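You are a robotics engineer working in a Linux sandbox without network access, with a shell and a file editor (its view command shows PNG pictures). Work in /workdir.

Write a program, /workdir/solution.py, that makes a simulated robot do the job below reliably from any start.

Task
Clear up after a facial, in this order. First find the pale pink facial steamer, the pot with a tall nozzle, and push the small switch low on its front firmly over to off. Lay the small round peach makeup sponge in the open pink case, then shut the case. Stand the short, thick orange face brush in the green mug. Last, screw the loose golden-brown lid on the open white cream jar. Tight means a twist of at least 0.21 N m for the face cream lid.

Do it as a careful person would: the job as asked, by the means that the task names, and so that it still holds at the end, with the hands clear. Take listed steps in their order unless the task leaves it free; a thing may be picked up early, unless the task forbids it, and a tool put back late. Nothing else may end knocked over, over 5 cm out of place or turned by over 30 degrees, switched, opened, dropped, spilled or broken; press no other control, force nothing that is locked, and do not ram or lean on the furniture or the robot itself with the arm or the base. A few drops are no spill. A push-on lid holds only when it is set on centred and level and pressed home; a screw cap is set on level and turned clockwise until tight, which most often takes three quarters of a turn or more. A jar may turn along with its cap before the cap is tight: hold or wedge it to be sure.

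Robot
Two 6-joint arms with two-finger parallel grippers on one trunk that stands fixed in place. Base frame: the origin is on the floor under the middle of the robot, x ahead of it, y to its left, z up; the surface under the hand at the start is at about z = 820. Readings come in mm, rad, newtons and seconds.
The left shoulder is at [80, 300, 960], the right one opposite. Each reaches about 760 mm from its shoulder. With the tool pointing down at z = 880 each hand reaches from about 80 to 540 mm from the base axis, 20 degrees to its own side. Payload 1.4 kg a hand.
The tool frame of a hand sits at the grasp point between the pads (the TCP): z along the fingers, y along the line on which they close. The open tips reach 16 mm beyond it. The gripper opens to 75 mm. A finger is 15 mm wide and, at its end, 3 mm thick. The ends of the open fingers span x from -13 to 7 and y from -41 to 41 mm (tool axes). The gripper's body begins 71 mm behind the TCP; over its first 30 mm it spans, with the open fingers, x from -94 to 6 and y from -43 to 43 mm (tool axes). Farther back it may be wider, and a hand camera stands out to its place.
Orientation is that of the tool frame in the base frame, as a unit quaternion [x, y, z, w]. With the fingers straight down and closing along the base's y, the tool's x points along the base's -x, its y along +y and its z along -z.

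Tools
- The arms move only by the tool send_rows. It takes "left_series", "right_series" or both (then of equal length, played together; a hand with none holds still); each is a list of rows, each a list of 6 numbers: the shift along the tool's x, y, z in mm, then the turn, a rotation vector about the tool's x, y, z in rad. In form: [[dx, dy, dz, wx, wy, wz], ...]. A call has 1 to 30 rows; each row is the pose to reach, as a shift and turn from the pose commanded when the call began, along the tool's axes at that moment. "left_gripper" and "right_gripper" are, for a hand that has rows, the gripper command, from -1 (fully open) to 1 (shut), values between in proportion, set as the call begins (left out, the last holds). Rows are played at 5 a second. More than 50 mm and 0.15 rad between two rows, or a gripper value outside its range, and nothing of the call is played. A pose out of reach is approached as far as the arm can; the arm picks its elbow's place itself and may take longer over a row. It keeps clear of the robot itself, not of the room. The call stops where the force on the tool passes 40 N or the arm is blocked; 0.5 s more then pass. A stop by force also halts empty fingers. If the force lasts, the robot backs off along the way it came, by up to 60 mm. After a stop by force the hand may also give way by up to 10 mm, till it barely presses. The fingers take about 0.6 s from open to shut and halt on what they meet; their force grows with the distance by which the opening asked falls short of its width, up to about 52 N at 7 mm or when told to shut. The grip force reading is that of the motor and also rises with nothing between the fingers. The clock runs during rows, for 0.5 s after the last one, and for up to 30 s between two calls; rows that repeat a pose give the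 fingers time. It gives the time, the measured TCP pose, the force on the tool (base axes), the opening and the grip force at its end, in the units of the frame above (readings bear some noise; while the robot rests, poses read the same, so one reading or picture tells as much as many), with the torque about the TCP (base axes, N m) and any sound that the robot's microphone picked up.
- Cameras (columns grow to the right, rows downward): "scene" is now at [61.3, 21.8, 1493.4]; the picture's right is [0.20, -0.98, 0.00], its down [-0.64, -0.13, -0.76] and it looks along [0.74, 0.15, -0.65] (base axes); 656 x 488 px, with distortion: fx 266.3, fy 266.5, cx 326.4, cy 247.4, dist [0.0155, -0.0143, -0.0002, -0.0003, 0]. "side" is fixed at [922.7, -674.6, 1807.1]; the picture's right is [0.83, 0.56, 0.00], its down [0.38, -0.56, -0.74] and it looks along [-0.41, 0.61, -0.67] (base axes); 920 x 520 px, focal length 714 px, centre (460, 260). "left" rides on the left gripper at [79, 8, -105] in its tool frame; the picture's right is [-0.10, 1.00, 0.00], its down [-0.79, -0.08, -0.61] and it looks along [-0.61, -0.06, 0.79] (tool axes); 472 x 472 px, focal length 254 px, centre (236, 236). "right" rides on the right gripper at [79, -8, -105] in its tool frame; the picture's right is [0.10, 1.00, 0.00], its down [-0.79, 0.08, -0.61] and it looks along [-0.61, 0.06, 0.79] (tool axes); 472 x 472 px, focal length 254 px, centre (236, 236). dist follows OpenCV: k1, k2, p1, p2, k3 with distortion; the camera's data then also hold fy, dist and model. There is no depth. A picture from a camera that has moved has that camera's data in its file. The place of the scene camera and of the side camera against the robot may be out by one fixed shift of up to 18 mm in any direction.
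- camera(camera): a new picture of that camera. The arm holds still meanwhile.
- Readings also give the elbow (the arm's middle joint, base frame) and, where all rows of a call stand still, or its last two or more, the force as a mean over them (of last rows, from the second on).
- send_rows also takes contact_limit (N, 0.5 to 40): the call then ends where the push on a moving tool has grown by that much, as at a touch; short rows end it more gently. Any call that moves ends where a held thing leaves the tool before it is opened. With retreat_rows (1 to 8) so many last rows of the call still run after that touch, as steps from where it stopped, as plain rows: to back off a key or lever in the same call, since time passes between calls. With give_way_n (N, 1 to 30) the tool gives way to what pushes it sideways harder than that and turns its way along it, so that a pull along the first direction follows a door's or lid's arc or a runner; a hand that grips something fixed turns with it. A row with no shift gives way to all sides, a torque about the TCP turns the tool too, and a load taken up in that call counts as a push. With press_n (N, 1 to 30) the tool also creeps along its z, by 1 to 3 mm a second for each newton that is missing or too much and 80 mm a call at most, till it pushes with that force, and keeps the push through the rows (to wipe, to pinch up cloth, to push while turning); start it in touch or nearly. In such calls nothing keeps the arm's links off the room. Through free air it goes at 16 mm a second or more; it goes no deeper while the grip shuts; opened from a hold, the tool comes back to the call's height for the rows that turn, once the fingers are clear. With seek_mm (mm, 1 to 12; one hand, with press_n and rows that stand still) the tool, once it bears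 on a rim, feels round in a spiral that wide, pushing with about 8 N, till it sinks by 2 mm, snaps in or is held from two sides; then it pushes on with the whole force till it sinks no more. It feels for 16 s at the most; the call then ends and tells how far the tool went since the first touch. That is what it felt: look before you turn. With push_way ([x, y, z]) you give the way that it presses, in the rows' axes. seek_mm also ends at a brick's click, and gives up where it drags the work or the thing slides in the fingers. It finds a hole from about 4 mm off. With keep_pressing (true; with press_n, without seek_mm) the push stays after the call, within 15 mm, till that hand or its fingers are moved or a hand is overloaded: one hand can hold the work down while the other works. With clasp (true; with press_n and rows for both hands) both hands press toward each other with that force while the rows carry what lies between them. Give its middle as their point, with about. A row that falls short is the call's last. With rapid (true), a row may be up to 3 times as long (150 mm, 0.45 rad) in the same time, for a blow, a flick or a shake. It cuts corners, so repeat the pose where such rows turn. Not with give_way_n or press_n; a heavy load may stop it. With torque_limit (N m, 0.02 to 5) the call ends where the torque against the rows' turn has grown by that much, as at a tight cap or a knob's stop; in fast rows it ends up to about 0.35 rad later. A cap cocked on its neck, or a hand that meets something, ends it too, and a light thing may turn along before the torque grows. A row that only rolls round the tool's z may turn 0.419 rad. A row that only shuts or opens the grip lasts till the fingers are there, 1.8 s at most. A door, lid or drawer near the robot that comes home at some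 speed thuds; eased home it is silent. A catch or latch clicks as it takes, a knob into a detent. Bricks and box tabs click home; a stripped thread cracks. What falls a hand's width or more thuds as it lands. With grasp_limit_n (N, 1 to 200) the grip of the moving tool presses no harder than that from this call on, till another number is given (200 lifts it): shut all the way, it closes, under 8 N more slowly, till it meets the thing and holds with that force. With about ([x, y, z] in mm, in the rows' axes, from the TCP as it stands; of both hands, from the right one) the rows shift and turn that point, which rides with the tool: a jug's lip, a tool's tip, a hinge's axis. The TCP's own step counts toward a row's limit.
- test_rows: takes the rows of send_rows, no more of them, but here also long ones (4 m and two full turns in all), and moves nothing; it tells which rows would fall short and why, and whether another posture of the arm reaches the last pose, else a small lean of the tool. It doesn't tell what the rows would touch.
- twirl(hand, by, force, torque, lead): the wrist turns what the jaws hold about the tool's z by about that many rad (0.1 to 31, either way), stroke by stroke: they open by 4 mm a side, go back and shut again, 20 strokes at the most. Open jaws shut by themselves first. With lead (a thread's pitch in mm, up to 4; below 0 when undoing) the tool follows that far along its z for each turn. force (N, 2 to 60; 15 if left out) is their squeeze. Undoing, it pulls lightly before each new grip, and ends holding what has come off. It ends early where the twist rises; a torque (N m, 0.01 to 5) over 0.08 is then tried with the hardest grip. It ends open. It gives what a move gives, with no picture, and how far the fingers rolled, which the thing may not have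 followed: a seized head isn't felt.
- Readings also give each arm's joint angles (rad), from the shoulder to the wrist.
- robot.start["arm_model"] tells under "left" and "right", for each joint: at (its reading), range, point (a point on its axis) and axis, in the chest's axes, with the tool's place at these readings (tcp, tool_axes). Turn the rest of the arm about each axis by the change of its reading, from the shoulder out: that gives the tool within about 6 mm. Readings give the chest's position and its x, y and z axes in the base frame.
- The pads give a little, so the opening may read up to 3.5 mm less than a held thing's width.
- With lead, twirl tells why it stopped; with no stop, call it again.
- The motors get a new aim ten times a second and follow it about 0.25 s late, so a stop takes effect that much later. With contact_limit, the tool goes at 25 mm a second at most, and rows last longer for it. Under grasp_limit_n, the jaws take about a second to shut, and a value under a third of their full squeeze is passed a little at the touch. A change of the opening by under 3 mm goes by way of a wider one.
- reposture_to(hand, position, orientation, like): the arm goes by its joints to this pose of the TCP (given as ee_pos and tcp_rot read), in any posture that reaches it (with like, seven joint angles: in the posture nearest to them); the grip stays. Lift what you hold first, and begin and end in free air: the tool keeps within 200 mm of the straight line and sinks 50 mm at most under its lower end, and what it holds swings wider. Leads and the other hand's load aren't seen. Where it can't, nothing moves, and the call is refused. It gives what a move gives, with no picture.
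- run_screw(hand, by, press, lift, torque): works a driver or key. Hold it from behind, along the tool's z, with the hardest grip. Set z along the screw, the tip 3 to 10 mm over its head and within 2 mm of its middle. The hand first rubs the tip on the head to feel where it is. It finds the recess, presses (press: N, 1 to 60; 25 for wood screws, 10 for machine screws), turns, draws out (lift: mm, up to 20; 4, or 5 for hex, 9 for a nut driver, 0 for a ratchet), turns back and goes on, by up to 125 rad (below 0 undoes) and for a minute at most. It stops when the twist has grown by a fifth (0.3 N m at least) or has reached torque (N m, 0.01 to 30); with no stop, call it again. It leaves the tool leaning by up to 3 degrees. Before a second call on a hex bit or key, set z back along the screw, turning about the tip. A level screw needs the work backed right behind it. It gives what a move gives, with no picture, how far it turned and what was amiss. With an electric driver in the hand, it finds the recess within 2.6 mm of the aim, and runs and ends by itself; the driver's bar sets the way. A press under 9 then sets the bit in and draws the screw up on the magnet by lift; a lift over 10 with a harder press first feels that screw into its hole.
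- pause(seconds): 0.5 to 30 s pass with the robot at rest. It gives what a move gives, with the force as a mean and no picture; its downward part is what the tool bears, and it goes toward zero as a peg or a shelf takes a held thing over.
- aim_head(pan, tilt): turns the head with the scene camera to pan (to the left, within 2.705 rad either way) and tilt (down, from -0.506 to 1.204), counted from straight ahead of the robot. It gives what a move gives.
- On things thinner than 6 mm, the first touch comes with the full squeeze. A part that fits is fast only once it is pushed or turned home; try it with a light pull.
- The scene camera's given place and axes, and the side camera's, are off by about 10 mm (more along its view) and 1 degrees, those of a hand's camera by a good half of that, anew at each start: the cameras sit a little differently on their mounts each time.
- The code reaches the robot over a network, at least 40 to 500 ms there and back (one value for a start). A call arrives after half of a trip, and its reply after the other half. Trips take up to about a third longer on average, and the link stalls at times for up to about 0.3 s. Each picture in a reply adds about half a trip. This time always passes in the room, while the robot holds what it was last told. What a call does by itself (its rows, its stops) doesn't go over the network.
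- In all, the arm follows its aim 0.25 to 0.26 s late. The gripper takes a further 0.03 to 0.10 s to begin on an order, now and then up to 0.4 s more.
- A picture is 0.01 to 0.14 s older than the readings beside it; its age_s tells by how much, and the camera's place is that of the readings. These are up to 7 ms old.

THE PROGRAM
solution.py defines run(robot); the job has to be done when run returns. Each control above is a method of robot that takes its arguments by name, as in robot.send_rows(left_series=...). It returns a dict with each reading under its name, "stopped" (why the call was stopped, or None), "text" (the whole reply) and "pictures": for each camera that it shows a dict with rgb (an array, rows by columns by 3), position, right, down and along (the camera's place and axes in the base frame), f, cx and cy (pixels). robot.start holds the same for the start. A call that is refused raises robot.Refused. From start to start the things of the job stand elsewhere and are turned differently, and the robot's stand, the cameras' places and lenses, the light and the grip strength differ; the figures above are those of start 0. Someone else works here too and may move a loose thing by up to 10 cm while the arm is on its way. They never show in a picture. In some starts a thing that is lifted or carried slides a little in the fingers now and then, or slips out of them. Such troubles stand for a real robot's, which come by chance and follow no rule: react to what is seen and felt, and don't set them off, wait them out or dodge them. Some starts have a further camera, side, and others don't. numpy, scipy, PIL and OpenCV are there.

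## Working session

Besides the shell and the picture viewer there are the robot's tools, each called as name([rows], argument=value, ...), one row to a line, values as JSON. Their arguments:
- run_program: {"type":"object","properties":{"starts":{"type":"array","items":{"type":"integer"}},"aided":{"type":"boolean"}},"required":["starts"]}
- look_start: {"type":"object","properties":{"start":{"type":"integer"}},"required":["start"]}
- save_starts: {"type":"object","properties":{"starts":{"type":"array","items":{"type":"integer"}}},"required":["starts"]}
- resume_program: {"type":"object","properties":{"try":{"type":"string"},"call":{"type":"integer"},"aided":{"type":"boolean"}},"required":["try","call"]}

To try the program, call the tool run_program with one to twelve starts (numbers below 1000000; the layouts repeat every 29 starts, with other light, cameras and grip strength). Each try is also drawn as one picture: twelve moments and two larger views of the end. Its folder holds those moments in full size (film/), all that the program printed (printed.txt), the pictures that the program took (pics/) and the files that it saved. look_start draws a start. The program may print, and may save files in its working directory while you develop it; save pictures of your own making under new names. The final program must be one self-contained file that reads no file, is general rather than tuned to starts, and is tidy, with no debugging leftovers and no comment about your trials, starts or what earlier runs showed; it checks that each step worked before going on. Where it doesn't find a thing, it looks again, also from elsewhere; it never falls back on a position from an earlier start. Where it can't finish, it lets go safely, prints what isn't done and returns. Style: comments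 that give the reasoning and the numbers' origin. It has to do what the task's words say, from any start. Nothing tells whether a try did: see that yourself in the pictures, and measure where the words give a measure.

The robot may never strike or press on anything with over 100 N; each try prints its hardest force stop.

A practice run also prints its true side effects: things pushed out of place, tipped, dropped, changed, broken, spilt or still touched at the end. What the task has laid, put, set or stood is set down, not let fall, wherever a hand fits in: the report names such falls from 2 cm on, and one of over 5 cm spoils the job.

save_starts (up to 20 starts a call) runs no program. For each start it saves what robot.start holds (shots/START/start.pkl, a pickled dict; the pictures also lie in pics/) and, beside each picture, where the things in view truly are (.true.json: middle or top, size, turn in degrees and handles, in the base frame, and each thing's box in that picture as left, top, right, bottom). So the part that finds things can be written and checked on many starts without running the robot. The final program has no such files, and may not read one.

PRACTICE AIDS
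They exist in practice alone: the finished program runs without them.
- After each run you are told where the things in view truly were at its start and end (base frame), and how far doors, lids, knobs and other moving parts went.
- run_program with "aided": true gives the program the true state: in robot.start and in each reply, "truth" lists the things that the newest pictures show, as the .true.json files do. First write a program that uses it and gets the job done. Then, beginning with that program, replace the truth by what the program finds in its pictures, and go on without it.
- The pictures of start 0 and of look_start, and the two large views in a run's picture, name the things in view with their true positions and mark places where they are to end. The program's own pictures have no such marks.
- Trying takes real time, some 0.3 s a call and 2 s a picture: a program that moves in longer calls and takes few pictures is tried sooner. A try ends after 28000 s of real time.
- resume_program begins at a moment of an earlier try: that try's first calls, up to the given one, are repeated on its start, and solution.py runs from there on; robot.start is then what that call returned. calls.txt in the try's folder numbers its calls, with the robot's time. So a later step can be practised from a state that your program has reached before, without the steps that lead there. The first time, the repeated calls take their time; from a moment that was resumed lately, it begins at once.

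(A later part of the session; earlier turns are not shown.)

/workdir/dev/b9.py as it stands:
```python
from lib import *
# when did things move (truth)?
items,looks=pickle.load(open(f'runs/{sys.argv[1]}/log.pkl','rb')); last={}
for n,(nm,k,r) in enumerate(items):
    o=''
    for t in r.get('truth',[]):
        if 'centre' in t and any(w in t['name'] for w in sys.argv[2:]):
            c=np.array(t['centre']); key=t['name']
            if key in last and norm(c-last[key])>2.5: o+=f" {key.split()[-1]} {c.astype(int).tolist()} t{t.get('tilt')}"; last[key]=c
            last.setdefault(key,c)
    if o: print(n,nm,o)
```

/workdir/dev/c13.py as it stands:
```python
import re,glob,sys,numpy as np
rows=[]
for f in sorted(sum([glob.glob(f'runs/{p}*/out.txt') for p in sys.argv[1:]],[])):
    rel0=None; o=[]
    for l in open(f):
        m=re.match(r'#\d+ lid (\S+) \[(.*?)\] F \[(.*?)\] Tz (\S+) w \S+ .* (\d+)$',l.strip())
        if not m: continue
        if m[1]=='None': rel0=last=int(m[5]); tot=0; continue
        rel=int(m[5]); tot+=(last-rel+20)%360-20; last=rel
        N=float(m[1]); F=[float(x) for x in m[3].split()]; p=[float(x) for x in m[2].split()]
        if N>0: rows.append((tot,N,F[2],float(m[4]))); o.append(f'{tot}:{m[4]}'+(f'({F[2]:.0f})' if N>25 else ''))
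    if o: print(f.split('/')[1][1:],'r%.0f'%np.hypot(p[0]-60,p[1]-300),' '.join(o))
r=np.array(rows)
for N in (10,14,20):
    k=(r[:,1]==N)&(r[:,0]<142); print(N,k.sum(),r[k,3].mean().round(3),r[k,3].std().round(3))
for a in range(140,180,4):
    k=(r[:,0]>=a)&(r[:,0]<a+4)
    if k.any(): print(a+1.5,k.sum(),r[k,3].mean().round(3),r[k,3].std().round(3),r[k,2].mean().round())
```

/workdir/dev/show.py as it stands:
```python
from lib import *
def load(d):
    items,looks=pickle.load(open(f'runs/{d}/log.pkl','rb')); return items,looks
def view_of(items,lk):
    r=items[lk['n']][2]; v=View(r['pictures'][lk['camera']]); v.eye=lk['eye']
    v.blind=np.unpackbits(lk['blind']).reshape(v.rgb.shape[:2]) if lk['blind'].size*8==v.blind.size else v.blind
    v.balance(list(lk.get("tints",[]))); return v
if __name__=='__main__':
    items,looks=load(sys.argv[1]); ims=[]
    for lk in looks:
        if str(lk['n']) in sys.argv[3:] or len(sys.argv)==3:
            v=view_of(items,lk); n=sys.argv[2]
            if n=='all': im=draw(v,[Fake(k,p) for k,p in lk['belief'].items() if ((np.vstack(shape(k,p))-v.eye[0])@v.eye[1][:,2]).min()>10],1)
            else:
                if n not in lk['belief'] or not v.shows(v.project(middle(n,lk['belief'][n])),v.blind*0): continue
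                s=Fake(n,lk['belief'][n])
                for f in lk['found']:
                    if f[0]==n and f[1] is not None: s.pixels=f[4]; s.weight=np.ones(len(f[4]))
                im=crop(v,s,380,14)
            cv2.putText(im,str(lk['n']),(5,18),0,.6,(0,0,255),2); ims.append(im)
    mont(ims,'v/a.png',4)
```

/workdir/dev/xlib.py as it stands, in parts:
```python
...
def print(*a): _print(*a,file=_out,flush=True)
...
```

```bash
cd /workdir && sed -n '/===== switch_off/,/===== stow/p' runs/022_start1/out.txt | cut -c1-210 | head -60; echo; grep -n -B14 -A10 '!!!!!' runs/022_start22/out.txt | cut -c1-200
```

```text
===== switch_off #15
#15 travel left [646.  139.5 980.7] q [-20.  39.  27. -28.   3. -57.] lean 40
#17 look left ('switch',) brush:0.95/0.98/1.4 lid:0.98/0.94/2.6 sponge:0.96/1.00/3.4 switch:0.90/0.78/3.2
#17 travel left [740.8 112.4 884.7] q [-18.  25.  35. -64.  -3. -92.] lean 54
#19 look left ('switch',) switch:0.94/0.65/0.5
#20 settle 1x [749.2 110.9 861.7] err [0.4 0.1 1.1] [-0.2 -0.3 -0.2] F [-7.4  2.5  0.8]
#21 look left ('switch',) switch:0.95/0.64/0.4
#24 settle 2x [749.5 108.9 839.5] err [ 0.1 -0.6 -2.6] [-0. -0. -0.] F [ 4.2 -1.6 -2.9]
#25 push [-0.  -0.  -2.5] lag [-3.1  1.2 -3.2] tip [758.2 105.3 820.6] ([777.0, 115.0, 836.0], 9.0)
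#26 push [ 2.   0.  -2.5] lag [-1.2  3.4 -3.2] tip [760.1 107.5 820.7] ([777.0, 115.0, 836.0], 9.0)
#27 push [ 3.5  0.  -2.5] lag [-0.5  4.  -3.1] tip [762.8 108.2 820.9] ([777.0, 115.0, 836.0], 9.0)
#28 push [ 3.5  0.  -2.5] lag [-0.4  4.1 -3.1] tip [765.4 108.3 820.9] ([777.0, 115.0, 836.0], 9.0)
#29 push [ 3.5  0.  -2.5] lag [-1.2  4.3 -3. ] tip [767.2 108.6 821. ] ([777.0, 115.0, 836.0], 9.0)
#30 send_rows STOPPED stopped in row 4 (left hand): the force on the tool passed its limit at 40 N (the readings are from after the stop); the commanded pose is now the measured one {}
!!!!! #30 Trouble('stopped in row 4 (left hand): the force on the tool passed its limit at 40 N (the readings are from after the stop); the commanded pose is now the measured one') ['switch_off', '_play2', 'pla
#31 send_rows STOPPED None {'heard': 'click'}
#33 travel left [740.  112.4 884.3] q [-18.  25.  35. -64.  -3. -92.] lean 54
#35 look left ('switch',) switch:0.94/0.65/0.2
#40 settle 5x [748.9 110.7 861.2] err [0.7 0.5 1. ] [-0.3 -0.  -0. ] F [-6.3  1.5  0.4]
#41 look left ('switch',) switch:0.94/0.59/0.3
#43 settle 1x [750.  108.8 839. ] err [ 0.1 -0.9  1.8] [-0.3 -0.1 -0.2] F [-1.   0.1  2. ]
#44 push [-0.  -0.  -2.5] lag [-2.9  1.3 -3.3] tip [758.9 105.1 820.1] ([777.0, 115.0, 836.0], 9.0)
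#45 push [ 2.   0.  -2.5] lag [-1.6  2.6 -3.4] tip [760.4 106.5 820.1] ([777.0, 115.0, 836.0], 9.0)
#46 push [ 3.5  0.  -2.5] lag [-0.   4.3 -3. ] tip [763.4 108.3 820.5] ([777.0, 115.0, 836.0], 9.0)
#47 push [ 3.5  0.  -2.5] lag [ 1.   3.9 -3.2] tip [767.5 107.9 820.4] ([777.0, 115.0, 836.0], 9.0)
#48 push [ 3.5  0.  -2.5] lag [-1.3  4.2 -3.3] tip [769.2 108.2 820.2] ([777.0, 115.0, 836.0], 8.8)
#49 push [ 5.   0.  -2.5] lag [-0.6  4.1 -2.7] tip [771.6 108.1 820.8] ([778.0, 119.0, 836.0], 8.8)
#50 push [ 5.   0.  -2.5] lag [-1.4  3.9 -3.4] tip [773.1 107.9 820. ] ([780.0, 121.0, 836.0], 8.5)
#51 push [ 6.5  0.  -2.5] lag [-1.1  4.1 -2.8] tip [775.  108.2 820.6] ([781.0, 121.0, 836.0], 8.4)
#52 push [ 8.   0.  -2.5] lag [ 1.6  7.4 -2.6] tip [779.8 111.6 820.9] ([786.0, 127.0, 836.0], 8.8)
!!!!! #54 Trouble('the switch did not click over') ['switch_off']
#56 travel left [740.5 112.3 885.3] q [-18.  25.  35. -64.  -3. -92.] lean 54
#58 look left ('switch',) switch:0.91/0.65/14.8
#59 settle 1x [758.8 122.  862.2] err [-1.2  0.5 -1. ] [ 0.1  0.6 -0. ] F [-10.1   1.6   1.4]
#60 look left ('switch',) switch:0.92/0.65/0.4
#65 settle 4x [760. 121. 840.] err [-0.5  0.3 -1.7] [ 0.  0. -0.] F [ 6.8 -1.6 -2.4]
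#66 push [-0.  -0.  -2.5] lag [-3.9  1.2 -2.6] tip [767.8 117.3 821.6] ([787.0, 127.0, 836.0], 9.0)
#67 push [ 2.  -0.1 -2.5] lag [-1.1  1.  -2.9] tip [769.9 117.1 821.6] ([787.0, 127.0, 836.0], 9.0)
#68 push [ 3.5 -0.2 -2.5] lag [-1.8  1.8 -2.5] tip [771.  117.8 822. ] ([787.0, 127.0, 836.0], 9.0)
#69 push [ 5.  -0.3 -2.5] lag [ 2.6  2.8 -2.4] tip [776.7 118.7 822.4] ([787.0, 127.0, 836.0], 9.0)
#70 send_rows STOPPED None {'heard': 'click'}
#70 push [ 5.  -0.3 -2.5] lag [ 1.3  2.5 -2.4] tip [780.8 118.1 822.3] ([787.0, 127.0, 836.0], -9.0)
===== stow_sponge #72

41-#55 look left ('case',) sponge:- case:- case:-
42-    held [ 1.5 -0.   7.4] [-35.1   0.6] w 39.7
43-#56 travel left [508.6 -21.8 949.3] q [-36.  53.  55. -42.  -0.  -0.] lean 40
44-#58 look left ('case',) sponge:0.94/0.65 case:0.99/0.97/9.8
45-    held [ 1.5 -0.   7.4] [-35.1   0.6] w 39.7
46-#58 travel left [569.5 -57.9 893. ] q [-29.  26.  21. -30. -37. -54.] lean 49
47-#60 look left ('case',) sponge:- case:- case:-
48-    held [ 1.5 -0.   7.4] [-35.1   0.6] w 39.7
49-#61 travel left [517.9 -25.  962.3] q [-31.  43.  34. -20.  -2.  56.] lean 30
50-#64 look left ('case',) sponge:0.91/0.72 case:0.97/0.73/1.3 switch:0.86/0.77/3.9
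51-    held [ 1.5 -0.   7.4] [-35.1   0.6] w 39.7
52-#64 travel left [569.  -59.  893.1] q [-29.  26.  21. -30. -37. -54.] lean 49
53-#67 look left ('case',) sponge:0.88/0.60 case:0.98/0.74/6.6
54-    held [ 1.5 -0.   7.4] [-35.1   0.6] w 39.7
55:!!!!! #69 Trouble('the hand met something') ['stow_sponge', 'lay_sponge', 'approach', '_settle2', 'settle']
56-#69 travel left [583.5  97.3 889.5] q [-21.  44.  52. -43.  -2.  -4.] lean 35
57-#75 look left ('sponge',) case:0.98/0.79/3.5 sponge:0.98/1.00/3.9 switch:0.93/0.81/4.3
58-#75 travel left [579.6 100.6 897.7] q [-21.  40.  40. -30.   1.   1.] lean 30
59-#77 look left ('sponge',) case:0.97/0.67/4.9 sponge:0.94/1.00/0.5 switch:0.95/0.81/0.3
60-#78 settle 1x [589.8  96.7 866.8] err [ 0.3 -0.2  0.7] [ 0.2  0.  -0. ] F [-3.4  1.6  0.3]
61-    DROPPED ['case']
62-#79 look left ('sponge',) case:0.80/0.40/0.1 sponge:0.97/1.00/0.2 switch:0.94/0.79/0.3
63-#80 settle 1x [595.5  94.7 850. ] err [ 1.2 -0.  -0.2] [-0.2  0.2  0.4] F [-7.5  2.7 -0.8]
64-#82 settle 2x [598.4  93.7 841.5] err [ 0.2 -0.5 -0.2] [0.1 0.  0.2] F [ 2.2 -0.5 -1.6]
65-#84 travel left [573.8 -55.3 890.9] q [-28.  24.  18. -28. -37. -55.] lean 49
```

```bash
cd /workdir && sed -i 's/Tz (\\S+) w \\S+ \.\* (\\d+)\$/Tz (\\S+) w \\S+ .* (\\d+)$/' dev/c13.py && python3 dev/c13.py 022 | head -6; grep -h "tighten" runs/022*/out.txt; grep -h " lid 3" runs/022*/out.txt | sed 's/.*gap \[[^,]*, \([^,]*\),.*/\1/' | sort -n | head -3; python3 dev/b9.py 022_start28 "soap case" | head -20
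```

```text
22_start1 r393 0:0.0 109:0.06 0:0.08(30) 0:0.04(35) 14:0.11(33) 29:0.06(33) 44:0.07(34) 57:0.19(32) 70:0.34(33) 71:0.33(34) 71:0.33(35)
22_start10 r366 0:0.02 108:0.08 0:0.0(30) 0:-0.03(35) 14:0.11(35) 29:0.12(35) 44:0.11(35) 57:0.27(36) 65:0.34(35) 72:0.33(35)
22_start12 r319 0:-0.02 107:0.06 107:-0.02(31) 107:-0.01(36) 121:0.12(36) 136:0.11(35) 150:0.08(35) 164:0.17(36) 175:0.32(35) 175:0.23(36) 176:0.32(35)
22_start22 r368 0:0.01 106:0.07 106:-0.01(28) 105:-0.03(34) 120:0.07(34) 135:0.07(34) 149:0.1(34) 162:0.21(33) 173:0.33(34) 174:0.36(34)
22_start27 r295 0:-0.04 108:0.1 107:-0.01(30) 107:0.01(36) 121:0.1(35) 136:0.11(35) 151:0.06(35) 164:0.22(34) 177:0.34(35) 179:0.35(34)
22_start28 r366 0:-0.02 107:0.07 0:-0.02(28) 0:0.0(34) 13:0.09(34) 28:0.08(33) 43:0.12(34) 57:0.29(34) 66:0.39(33) 67:0.41(32)
    tighten -> 0.28
    tighten -> 0.28500000000000003
    tighten -> 0.225
    tighten -> 0.29500000000000004
    tighten -> 0.29500000000000004
    tighten -> 0.35
-9.74
-9.27
-9.24
79 send_rows  lid [622, -143, 859] tNone case [622, -142, 838] t0/workdir/dev/c13.py:15: RuntimeWarning: Mean of empty slice.
  k=(r[:,1]==N)&(r[:,0]<142); print(N,k.sum(),r[k,3].mean().round(3),r[k,3].std().round(3))
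numpy/_core/_methods.py:144: RuntimeWarning: invalid value encountered in scalar divide
  ret = ret.dtype.type(ret / rcount)
numpy/_core/_methods.py:222: RuntimeWarning: Degrees of freedom <= 0 for slice
  ret = _var(a, axis=axis, dtype=dtype, out=out, ddof=ddof,
numpy/_core/_methods.py:180: RuntimeWarning: invalid value encountered in divide
  arrmean = um.true_divide(arrmean, div, out=arrmean,
numpy/_core/_methods.py:214: RuntimeWarning: invalid value encountered in scalar divide
  ret = ret.dtype.type(ret / rcount)
```

```bash
cd /workdir && python3 - <<'P'
import pickle,numpy as np
items,looks=pickle.load(open('runs/022_start1/log.pkl','rb'))
for n in list(range(24,33))+list(range(44,54))+list(range(66,72)):
    nm,k,r=items[n]; T=[t for t in r.get('truth',[]) if t['name']=='steamer switch']
    print(n,nm,k.get('left_gripper'),r['left_ee_pos'],'F',r['left_wrist_force'],'w',r['left_width'],'elbow',r['left_joint angles'][3],r.get('heard'),T and (T[0]['pivot'],T[0]['now']))
print(items[30][2]['text'][:300])
P
python3 dev/show.py 022_start22 all 55 58 60 64 67 84
```

```text
24 send_rows None [751.6, 119.7, 838.4] F [4.2, -1.6, -2.9] w 3.5 elbow 0.792 None ([777.0, 115.0, 836.0], 9.0)
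25 send_rows None [748.4, 121.5, 831.8] F [-6.4, 2.2, 2.5] w 3.4 elbow 0.794 None ([777.0, 115.0, 836.0], 9.0)
26 send_rows None [750.2, 123.7, 831.8] F [-8.3, 2.4, 4.8] w 3.4 elbow 0.785 None ([777.0, 115.0, 836.0], 9.0)
27 send_rows None [752.7, 124.4, 831.9] F [-7.8, 1.6, 2.5] w 3.4 elbow 0.78 None ([777.0, 115.0, 836.0], 9.0)
28 send_rows None [755.4, 124.5, 831.9] F [-9.1, 1.5, 2.4] w 3.4 elbow 0.745 None ([777.0, 115.0, 836.0], 9.0)
29 send_rows None [757.3, 124.7, 832.1] F [-9.1, 2.9, 1.5] w 3.4 elbow 0.709 None ([777.0, 115.0, 836.0], 9.0)
30 send_rows None [759.8, 125.6, 833.1] F [-0.7, 0.9, 0.6] w 3.4 elbow 0.693 None ([777.0, 115.0, 836.0], 2.1)
31 send_rows 1.0 [759.6, 125.4, 832.4] F [4.2, -2.1, 0.2] w 0.0 elbow 0.696 click ([777.0, 115.0, 836.0], 9.0)
32 send_rows None [739.7, 133.1, 867.2] F [6.7, -3.0, -0.9] w 0.0 elbow 0.965 None ([777.0, 115.0, 836.0], 9.0)
44 send_rows None [748.6, 121.2, 831.1] F [-2.1, 0.6, 2.5] w 1.9 elbow 0.799 None ([777.0, 115.0, 836.0], 9.0)
45 send_rows None [750.0, 122.6, 831.0] F [-9.8, 2.6, 3.2] w 1.9 elbow 0.806 None ([777.0, 115.0, 836.0], 9.0)
46 send_rows None [753.0, 124.3, 831.4] F [-10.6, 2.3, 2.8] w 1.9 elbow 0.775 None ([777.0, 115.0, 836.0], 9.0)
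47 send_rows None [757.1, 123.9, 831.3] F [-5.8, 0.7, 3.9] w 1.9 elbow 0.721 None ([777.0, 115.0, 836.0], 9.0)
48 send_rows None [758.9, 124.2, 831.2] F [-9.4, 2.6, 3.9] w 1.9 elbow 0.693 None ([777.0, 115.0, 836.0], 8.8)
49 send_rows None [761.4, 124.1, 831.8] F [-4.3, 0.5, 3.3] w 1.6 elbow 0.634 None ([778.0, 119.0, 836.0], 8.8)
50 send_rows None [763.1, 123.9, 831.2] F [-11.4, 2.0, 4.9] w 1.4 elbow 0.579 None ([780.0, 121.0, 836.0], 8.5)
51 send_rows None [765.1, 124.1, 831.8] F [-9.2, 1.2, 2.8] w 1.6 elbow 0.524 None ([781.0, 121.0, 836.0], 8.4)
52 send_rows None [769.8, 127.5, 832.0] F [-6.7, 0.7, 2.8] w 1.6 elbow 0.461 None ([786.0, 127.0, 836.0], 8.8)
53 send_rows None [748.4, 119.8, 837.8] F [9.0, -2.6, -1.3] w 1.9 elbow 0.812 None ([787.0, 127.0, 836.0], 9.0)
66 send_rows None [757.8, 134.6, 832.8] F [-2.3, 0.5, 3.8] w 5.9 elbow 0.702 None ([787.0, 127.0, 836.0], 9.0)
67 send_rows None [759.6, 134.5, 832.5] F [-3.6, 0.6, 3.2] w 5.9 elbow 0.737 None ([787.0, 127.0, 836.0], 9.0)
68 send_rows None [760.8, 135.2, 832.9] F [-9.6, 2.6, 3.2] w 5.9 elbow 0.709 None ([787.0, 127.0, 836.0], 9.0)
69 send_rows None [766.4, 136.2, 833.1] F [-8.8, 1.9, 2.4] w 6.1 elbow 0.663 None ([787.0, 127.0, 836.0], 9.0)
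70 send_rows None [770.8, 135.5, 833.2] F [-9.4, 2.2, 2.7] w 5.9 elbow 0.538 click ([787.0, 127.0, 836.0], -9.0)
71 send_rows None [759.4, 134.9, 840.3] F [9.3, -2.9, -2.2] w 6.1 elbow 0.717 None ([787.0, 127.0, 836.0], -9.0)
clock: 55.9
left_ee_pos: [759.8, 125.6, 833.1]
left_tcp_rot: [0.741, 0.495, 0.27, 0.365]
left_wrist_force: [-0.7, 0.9, 0.6]
left_ft_torque: [-0.03, -0.02, -0.03]
left_width: 3.4
left_finger_force: 0.0
left_joint angles: [0.297, 1.323, 0.0, 0.693, 0.185, 1.531, -1.648]
left_elbow: [324.0, 219.9, 1025
```

View /workdir/v/a.png

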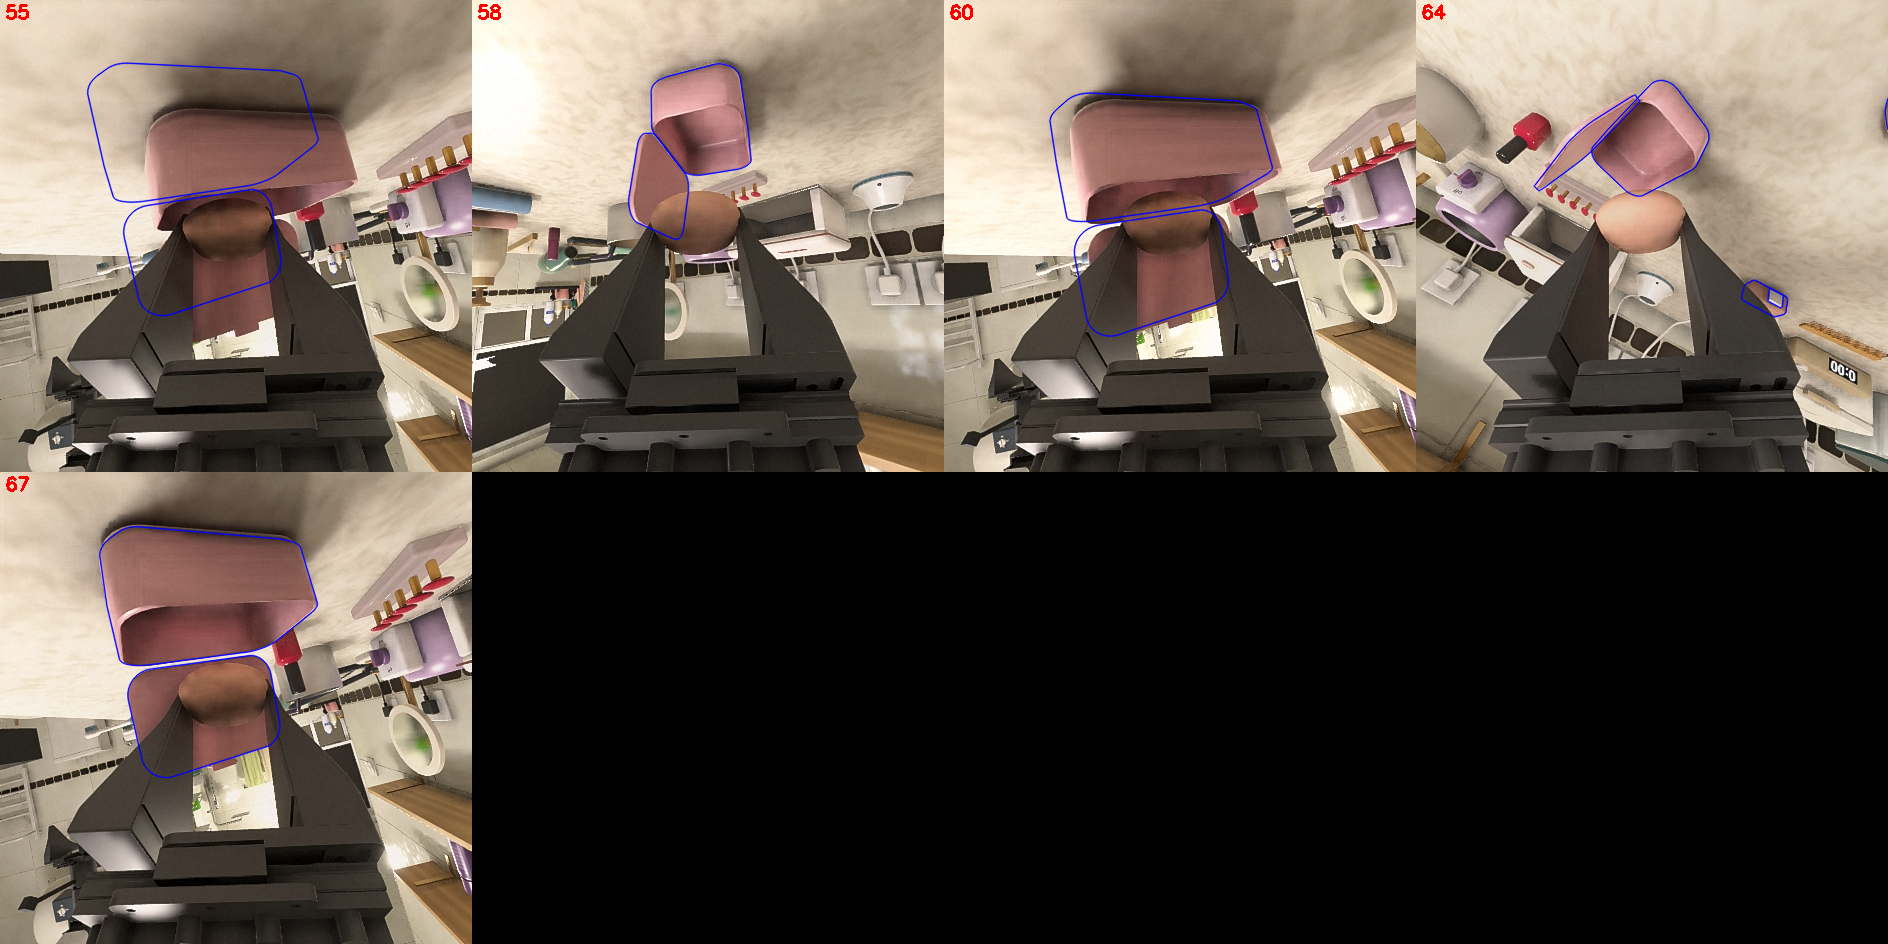

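```bash
cd /workdir && sed -n '/===== stow/,/#58 look/p' runs/022_start22/out.txt | cut -c1-170 | tail -14; python3 - <<'P'
import pickle,numpy as np
items,looks=pickle.load(open('runs/022_start22/log.pkl','rb'))
for n in list(range(52,70)):
    nm,k,r=items[n]; T={t['name']:t for t in r.get('truth',[]) if 'centre' in t}
    print(n,nm,len(k.get('left_series',[])),r['left_ee_pos'],'F',r['left_wrist_force'],'w',r['left_width'],r['left_joint angles'],[T[x]['centre'] for x in('makeup sponge','travel soap case') if x in T], 'short' in r['text'] or 'reach' in r['text'])
P
```

```text
#37 travel left [569.9  52.2 895.7] q [-24.  42.  46. -38.  -9. -13.] lean 35
#39 look left ('sponge',) case:0.98/0.76/0.6 sponge:0.98/1.00/0.4
#40 settle 1x [579.9  43.4 865.6] err [ 0.6 -0.8  0.7] [-0.4 -0.4  0.1] F [-7.7  2.9 -0.6]
#41 look left ('sponge',) case:0.98/0.87/0.2 sponge:0.98/1.00/0.1
#44 settle 3x [585.5  38.8 849.1] err [ 1.1  0.8 -0.1] [ 0.1 -0.2  0.1] F [ 4.3 -2.5 -0.6]
#49 settle 5x [588.3  36.5 840.8] err [2.4 0.2 1.5] [-0.1 -0.5  0. ] F [ 5.9 -4.2  0.7]
#51 travel left [570.  -58.5 893. ] q [-29.  25.  20. -30. -37. -54.] lean 49
#53 look left ('case',) sponge:0.90/0.72 case:0.98/0.53/9.0
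    held [ 1.5 -0.   7.4] [-35.1   0.6] w 39.7
#54 settle 1x [575.2 -65.9 889.9] err [-1.1 -0.2  0.2] [-0.2 -0.4 -0.1] F [-10.4   5.4  -0.8]
#55 look left ('case',) sponge:- case:- case:-
    held [ 1.5 -0.   7.4] [-35.1   0.6] w 39.7
#56 travel left [508.6 -21.8 949.3] q [-36.  53.  55. -42.  -0.  -0.] lean 40
#58 look left ('case',) sponge:0.94/0.65 case:0.99/0.97/9.8
52 send_rows 21 [581.8, -66.0, 900.8] F [-8.0, 4.3, -0.1] w 39.7 [0.501, 1.138, 0.0, 0.574, 0.75, 0.937, -0.92] [[582.0, -60.0, 880.0], [589.0, -67.0, 838.0]] FalseTraceback (most recent call last):
  File "<stdin>", line 5, in <module>
KeyError: 'left_ee_pos'
```

```bash
cd /workdir && ls && wc -l src/*.py && cat build.sh
```

```text
all.txt
build.sh
dev
dump.py
dump2.py
pics
runs
shots
solution.py
src
start0
tr.py
v
  137 src/a_geom.py
   78 src/b_shapes.py
  101 src/c_view.py
  259 src/d_find.py
   96 src/e_belief.py
  191 src/f_arm.py
  139 src/g_room.py
  242 src/h_bench.py
  129 src/i_hands.py
  207 src/j_steps.py
  202 src/k_lid.py
   56 src/l_job.py
 1837 total
#!/bin/bash
# usage: build.sh [dev files...]  (no arguments: the final program)
cd /workdir
python3 - "$@" <<'P'
import glob,sys
parts=[open(f).read().strip('\n') for f in sorted(glob.glob('src/[a-z]_*.py'))]
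if sys.argv[1:]: parts+=[open('dev/wrap.py').read()]+[open(f).read() for f in sys.argv[1:]]
open('solution.py','w').write('\n\n\n'.join(parts)+'\n')
P
python3 -c "import ast;ast.parse(open('solution.py').read())"
```

```bash
cd /workdir && cat src/a_geom.py src/b_shapes.py src/c_view.py
```

```text
"""Clear up after a facial: steamer off, sponge into its case, case shut, brush into the mug, lid onto the jar.

The scene camera finds the things roughly.  Every picture, the hand cameras' too, is matched against the things'
outlines, and a Kalman filter learns from these matches both where the things stand and how far the cameras and
joints are off their readings.  All planning is done in that corrected frame.  Units are mm, rad and newtons.
"""
import math
from collections import namedtuple
from contextlib import contextmanager, suppress

import cv2
import numpy as np
from scipy.spatial.transform import Rotation

DEG = math.pi / 180
UP = np.array([0.0, 0.0, 1.0])
TABLE = 820.0  # the counter's height as the brief gives it; the filter absorbs what it is off by


class Trouble(Exception):
    """A step cannot be done, or did not work."""


class Lost(Trouble):
    """A thing is not where it was thought to be, in the hand or on the counter."""

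    def __init__(self, name):
        super().__init__(f"the {name} is not where it was expected")
        self.name = name


# ---------------------------------------------------------------------------------------------------- geometry

def unit(v):
    v = np.asarray(v, float)
    return v / (np.linalg.norm(v, axis=-1, keepdims=True) + 1e-12)


def norm(v):
    return np.linalg.norm(v, axis=-1)


def rot(vector):
    return Rotation.from_rotvec(np.asarray(vector, float)).as_matrix()


def rotvec(R):
    return Rotation.from_matrix(R).as_rotvec()


def heading(angle):
    return np.stack([np.cos(angle), np.sin(angle), np.zeros(np.shape(angle))], -1)


def about_z(angle):
    return rot(np.multiply.outer(angle, UP))


def tool_axes(azimuth, lean=0.0, roll=0.0):
    """Fingers down with the camera behind, rolled about their length, then leaned toward the azimuth."""
    tip = rot(np.multiply.outer(lean, [0.0, -1.0, 0.0]))
    return about_z(azimuth) @ tip @ about_z(roll) @ np.diag([-1.0, 1.0, -1.0])


def grid(*axes):
    return [g.ravel() for g in np.meshgrid(*axes, indexing="ij")]


class Chain:
    """An arm's kinematics in closed form, for any number of poses at once.

    Its own angles are: the swing of the arm's plane, the upper arm's rise, the elbow's bend, the wrist's pitch,
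    the wrist's lean out of the plane, and the roll.  The last two axes meet in one point, the wrist.
    """

    def __init__(self, model, chest):
        real = [0, 1, 3, 4, 5, 6]  # the third of the seven joints is a dummy
        point, axis = np.array(model["point"])[real] + chest, unit(np.array(model["axis"])[real])
        tcp = np.array(model["tcp"]) + chest
        axes = Rotation.from_matrix(np.array(model["tool_axes"]).T).as_matrix()
        wrist = point[5] + axis[5] * ((point[4] - point[5]) @ axis[5])
        self.foot = np.array([point[0, 0], point[0, 1], point[1, 2]])
        self.offset = norm(point[1] - self.foot)
        self.upper, self.fore, self.knuckle = norm(np.diff(np.vstack([point[1:4], wrist]), axis=0))
        self.wrist = axes.T @ (wrist - tcp)
        sign = np.sign([axis[0, 2], -1, 1, 1, axis[4, 0], axis[5, 2]])
        travel = (np.array(model["range"])[real] - np.array(model["at"])[real, None]) * sign[:, None]
        self.limits = np.sort(self.solve(tcp, axes)[0][:, None] + travel)

    def solve(self, p, R):
        """Angles for a TCP pose, and the reach that is left over (below 0 where the pose is too far)."""
        w = p + R @ self.wrist - self.foot
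        swing = np.arctan2(w[..., 1], w[..., 0])
        out, x, z = heading(swing), R[..., 0], R[..., 2]
        pitch = np.arctan2((z * out).sum(-1), -z[..., 2])
        r = norm(w[..., :2]) - self.offset - self.knuckle * np.sin(pitch)
        h = w[..., 2] + self.knuckle * np.cos(pitch)
        span = np.hypot(r, h)
        cosine = (span ** 2 - self.upper ** 2 - self.fore ** 2) / (2 * self.upper * self.fore)
        bend = np.arccos(np.clip(cosine, -1, math.cos(10 * DEG)))  # the robot does not follow to a straight elbow
        rise = np.arctan2(h, r) + np.arctan2(self.fore * np.sin(bend), self.upper + self.fore * np.cos(bend))
        hinge = out * np.cos(pitch)[..., None] + UP * np.sin(pitch)[..., None]
        lean = np.arcsin(np.clip((z * np.cross(UP, out)).sum(-1), -1, 1))
        roll = np.arctan2((x * np.cross(z, hinge)).sum(-1), -(x * hinge).sum(-1))
        q = np.stack(np.broadcast_arrays(swing, rise, bend, rise - bend - pitch, lean, roll), -1)
        return q, self.upper + self.fore - span

    def slack(self, q):
        """How far the angles are from the nearest joint stop."""
        return np.minimum(q - self.limits[:, 0], self.limits[:, 1] - q).min(-1)

    def links(self, q):
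        """TCP pose, and the places of the elbow, the pitch joint and the wrist."""
        swing, rise, bend, flex, lean, roll = np.moveaxis(q, -1, 0)
        out = heading(swing)

        def in_plane(angle):
            return out * np.cos(angle)[..., None] + UP * np.sin(angle)[..., None]

        elbow = self.foot + self.offset * out + self.upper * in_plane(rise)
        joint = elbow + self.fore * in_plane(rise - bend)
        hinge, ahead = in_plane(rise - bend - flex), in_plane(rise - bend - flex - math.pi / 2)
        wrist = joint + self.knuckle * ahead
        z = ahead * np.cos(lean)[..., None] + np.cross(UP, out) * np.sin(lean)[..., None]
        x = np.cross(z, hinge) * np.sin(roll)[..., None] - hinge * np.cos(roll)[..., None]
        R = np.stack([x, np.cross(z, x), z], -1)
        return wrist - R @ self.wrist, R, elbow, joint, wrist

    def pose(self, q):
        return self.links(np.asarray(q))[:2]

    def torques(self, q, point, force):
        """The joint torques (N m) with which a point of the tool exerts a force."""
        p, R = self.pose(np.vstack([q, q + 1e-5 * np.eye(6)]))
        spots = p + R @ point
        return (spots[1:] - spots[0]) @ force / 1e-5 / 1000


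# ------------------------------------------------------------------------------------------------------ shapes
# A thing's pose is seven numbers: its foot (x, y, z), two tilts, its turn, and the angle of its hinged part.
# Its shape is a list of convex parts.  The sizes were measured in close pictures.

SPONGE_R, SPONGE_H = 26.8, 27.5
CASE_L, CASE_W, CASE_H = 50.0, 34.0, 35.5  # half length, half width, height; the hinge is on its +y side
HINGE = np.array([0.0, 34.0, 38.0])
BRUSH = [(0, 10.5), (5, 12.3), (27, 15.5), (40, 13.8), (71, 8.0), (81, 8.3), (103, 10.6), (112, 6.1), (118, 1.8)]
MUG_R, MUG_H = 38.0, 98.0
JAR_R, JAR_H, NECK_R = 30.0, 46.2, 26.7
LID_R, LID_H = 29.9, 13.0
SUNK = 38.0  # the lid's lower edge above the counter once its skirt is over the neck; on the rim it is at JAR_H
PIVOT = np.array([0.0, 0.0, 16.0])  # the steamer's frame sits under its rocker's axle, x pointing into the pot
CIRCLE = heading(np.linspace(0, 2 * math.pi, 48, endpoint=False))


def lathe(profile):
    """Points on a body of revolution, from (height, radius) pairs."""
    return np.vstack([r * CIRCLE + z * UP for z, r in profile])


def rounded_box(low, high, radius):
    corners = np.stack(grid(*zip(np.add(low, radius), np.subtract(high, radius))), -1)
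    ball = lathe([(math.sin(a), math.cos(a)) for a in np.linspace(-1.57, 1.57, 5)])[::4]
    return (corners[:, None] + ball * radius).reshape(-1, 3)


def case_ring(z, inset=0.0, corner=16.5):
    return np.sign(CIRCLE + 1e-9) * [CASE_L - corner, CASE_W - corner, 0] + CIRCLE * (corner - inset) + z * UP


POT = lathe([(2, 53), (20, 57.5), (45, 57), (80, 54), (113, 44)]) + [82.5, -5.3, 0]
PARTS = {
    "sponge": [lathe([(SPONGE_H / 2 * (1 + np.sign(a) * abs(math.sin(a)) ** 1.1), SPONGE_R * math.cos(a) ** 1.1)
                      for a in np.linspace(-1.5, 1.5, 15)])],
    "brush": [lathe(BRUSH[:5]), lathe(BRUSH[4:6]), lathe(BRUSH[5:])],
    "mug": [lathe([(0, 32.5), (3, 34), (MUG_H, MUG_R)])],
    "lid": [lathe([(0, LID_R), (10.3, LID_R), (11.6, LID_R - 0.4), (LID_H, 26)])],
    "jar": [lathe([(JAR_H, NECK_R)]), lathe([(36, NECK_R), (JAR_H, NECK_R)]),
            lathe([(0, 27.5), (4, JAR_R), (31, JAR_R), (35, 28)])],
    "case": [np.vstack([case_ring(0, 5.4), case_ring(6), case_ring(CASE_H)]),
             np.vstack([case_ring(36, 0.5), case_ring(40.2, 0.5)])],
    "switch": [rounded_box([-4, -10, 6], [1, 10, 25], 0.8), rounded_box([3, -34.7, -0.5], [30.5, 24, 28.5], 5)],
}
HEIGHT = {"sponge": SPONGE_H, "brush": 118, "mug": MUG_H, "lid": LID_H, "jar": JAR_H, "case": 60, "switch": 30}


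def attitude(pose):
    return about_z(pose[5]) @ rot([pose[3], pose[4], 0])


def lying(pose):
    return bool(abs(pose[4]) > 1)


def place(points, pose):
    return pose[:3] + np.asarray(points, float) @ attitude(pose).T


def swung(points, angle):
    """Points of the shut case lid, in the case's frame, once it stands open by an angle."""
    return HINGE + (np.asarray(points, float) - HINGE) @ rot([-angle, 0, 0]).T


def shape(name, pose):
    parts = list(PARTS[name])
    if name == "case":
        parts[1] = swung(parts[1], pose[6])
    if name == "switch":
        parts[0] = PIVOT + (parts[0] - PIVOT) @ rot([0, pose[6], 0]).T
    foot, axes = pose[:3], attitude(pose)
    return [foot + part @ axes.T for part in parts]


def standing(x, y, turn=0.0, hinge=0.0):
    return np.array([x, y, TABLE, 0.0, 0.0, turn, hinge])

# ---------------------------------------------------------------------------------------------------- pictures

# Colours relative to the counter's, on the plane of log(R/G) and log(G/B), where shade makes no difference:
# hue and its tolerance in degrees, least and greatest saturation, least brightness.
COLOURS = {
    "sponge": (20, 22, 0.11, 0.55, 0.35), "brush": (26, 19, 0.36, 9, 0.2), "lid": (68, 26, 0.24, 9, 0.1),
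    "mug": (163, 32, 0.13, 9, 0.15), "case": (-20, 24, 0.11, 1.2, 0.2), "pot": (-5, 50, 0.05, 0.7, 0.3),
    "switch": (14, 24, 0.19, 0.8, 0.2), "jar": (0, 999, -1, 0.13, 0.5),
}


def ramp(value, width):
    """A soft step from 0 to 1."""
    return np.clip(0.5 + value / width, 0, 1)


def blur(image, sigma):
    return cv2.GaussianBlur(image, (0, 0), sigma)


def sample(image, pixels):
    pixels = np.asarray(pixels, np.float32)
    flat = pixels.reshape(len(pixels), -1, 2)
    values = cv2.remap(image, flat[..., 0], flat[..., 1], cv2.INTER_LINEAR, borderMode=cv2.BORDER_REPLICATE)
    return values.reshape(pixels.shape[:-1] + image.shape[2:])


def paint(image, polygon, value=1):
    cv2.fillPoly(image, [np.round(np.clip(polygon, -9e3, 9e3) * 8).astype(np.int32)], value, shift=3)


def grown(mask, pixels):
    return cv2.dilate(mask, cv2.getStructuringElement(cv2.MORPH_ELLIPSE, (2 * pixels + 1,) * 2))


def summit(before, at, after):
    """Where between three samples a peak really lies."""
    return np.clip(0.5 * (before - after) / np.minimum(before - 2 * at + after, -1e-9), -0.5, 0.5)


def camera_pose(picture):
    axes = np.array([picture["right"], picture["down"], picture["along"]]).T
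    return np.array(picture["position"], float), Rotation.from_matrix(axes).as_matrix()


class View:
    """A picture with its lens.  `eye` is the camera's place and axes, `blind` marks the robot's own gripper."""

    def __init__(self, picture):
        self.rgb = picture["rgb"].astype(np.float32)
        self.size = np.array(self.rgb.shape[1::-1])
        self.focal = np.array([picture["f"], picture.get("fy", picture["f"])])
        self.centre = np.array([picture["cx"], picture["cy"]]) - 0.5  # counted from the first pixel's middle
        self.distortion = np.array(picture.get("dist", np.zeros(5)), float)
        self.eye = camera_pose(picture)
        self.blind = np.zeros(self.rgb.shape[:2], np.uint8)

    def project(self, points, eye=None):
        position, axes = eye or self.eye
        local = (np.asarray(points, float) - position) @ axes
        flat = local[..., :2] / np.maximum(local[..., 2:], 5.0)
        r2 = np.minimum((flat * flat).sum(-1, keepdims=True), 2.5)  # the lens formula holds only inside the picture
        return flat * (1 + r2 * (self.distortion[0] + r2 * self.distortion[1])) * self.focal + self.centre

    def cast(self, pixel, height):
        """The point at a given height that a pixel shows."""
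        flat = (np.reshape(pixel, (1, 1, 2)) - self.centre) / self.focal
        ray = self.eye[1] @ np.append(cv2.undistortPoints(flat, np.eye(3), self.distortion), 1)
        return self.eye[0] + ray * (height - self.eye[0][2]) / min(ray[2], -1e-3)

    def shows(self, pixels, hidden):
        within = (pixels > 3).all(-1) & (pixels < self.size - 4).all(-1)
        column, row = np.moveaxis(np.clip(np.round(pixels), 0, self.size - 1).astype(int), -1, 0)
        return within & (hidden[row, column] == 0)

    def balance(self, tints):
        """Take out the camera's colour cast, by what is seen of the grey counter within the arms' reach.

        The cast stays the same from picture to picture, so the median of the camera's `tints` so far is used.
        """
        x, y = grid(np.arange(350, 700, 7), np.arange(-250, 520, 7))
        spots = self.project(np.column_stack([x, y, np.full(len(x), TABLE)]))
        spots = spots[self.shows(spots, self.blind)]
        seen = 4 + (sample(self.rgb, spots) if len(spots) > 100 else self.rgb[self.blind == 0])
        seen = seen[seen[:, 1] >= np.percentile(seen[:, 1], 30)]
        fair = seen[seen.max(1) < max(255, np.percentile(seen.max(1), 3))]  # a burnt-out pixel has lost its tint
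        tints.append(np.median(fair / fair[:, 1:2], axis=0) if len(fair) > 20 else np.ones(3))
        level = (self.rgb + 4) / (np.median(tints, axis=0) * np.median(seen[:, 1])).astype(np.float32)
        level = blur(np.where(self.rgb > 252, level.max(-1, keepdims=True), level), 0.8)
        red, green, blue = np.moveaxis(level, -1, 0)
        a, b = np.log(red / green), np.log(green / blue)
        self.hue, self.saturation, self.light = np.arctan2(b, a) / DEG, np.hypot(a, b), level.max(-1)
        # Shadows have edges of brightness only, so colour differences are given more weight.
        self.contrast = np.dstack([level.mean(-1), 2.5 * (red - green), 2.5 * (green - blue)])

    def colour(self, name):
        """How well each pixel has a thing's colour, from 0 to 1."""
        hue, spread, low, high, dark = COLOURS[name]
        off = abs((self.hue - hue + 180) % 360 - 180)
        return (ramp(spread - off, 10) * ramp(self.saturation - low, 0.05) * ramp(high - self.saturation, 0.06)
                * ramp(self.light - dark, 0.1)).astype(np.float32)
```

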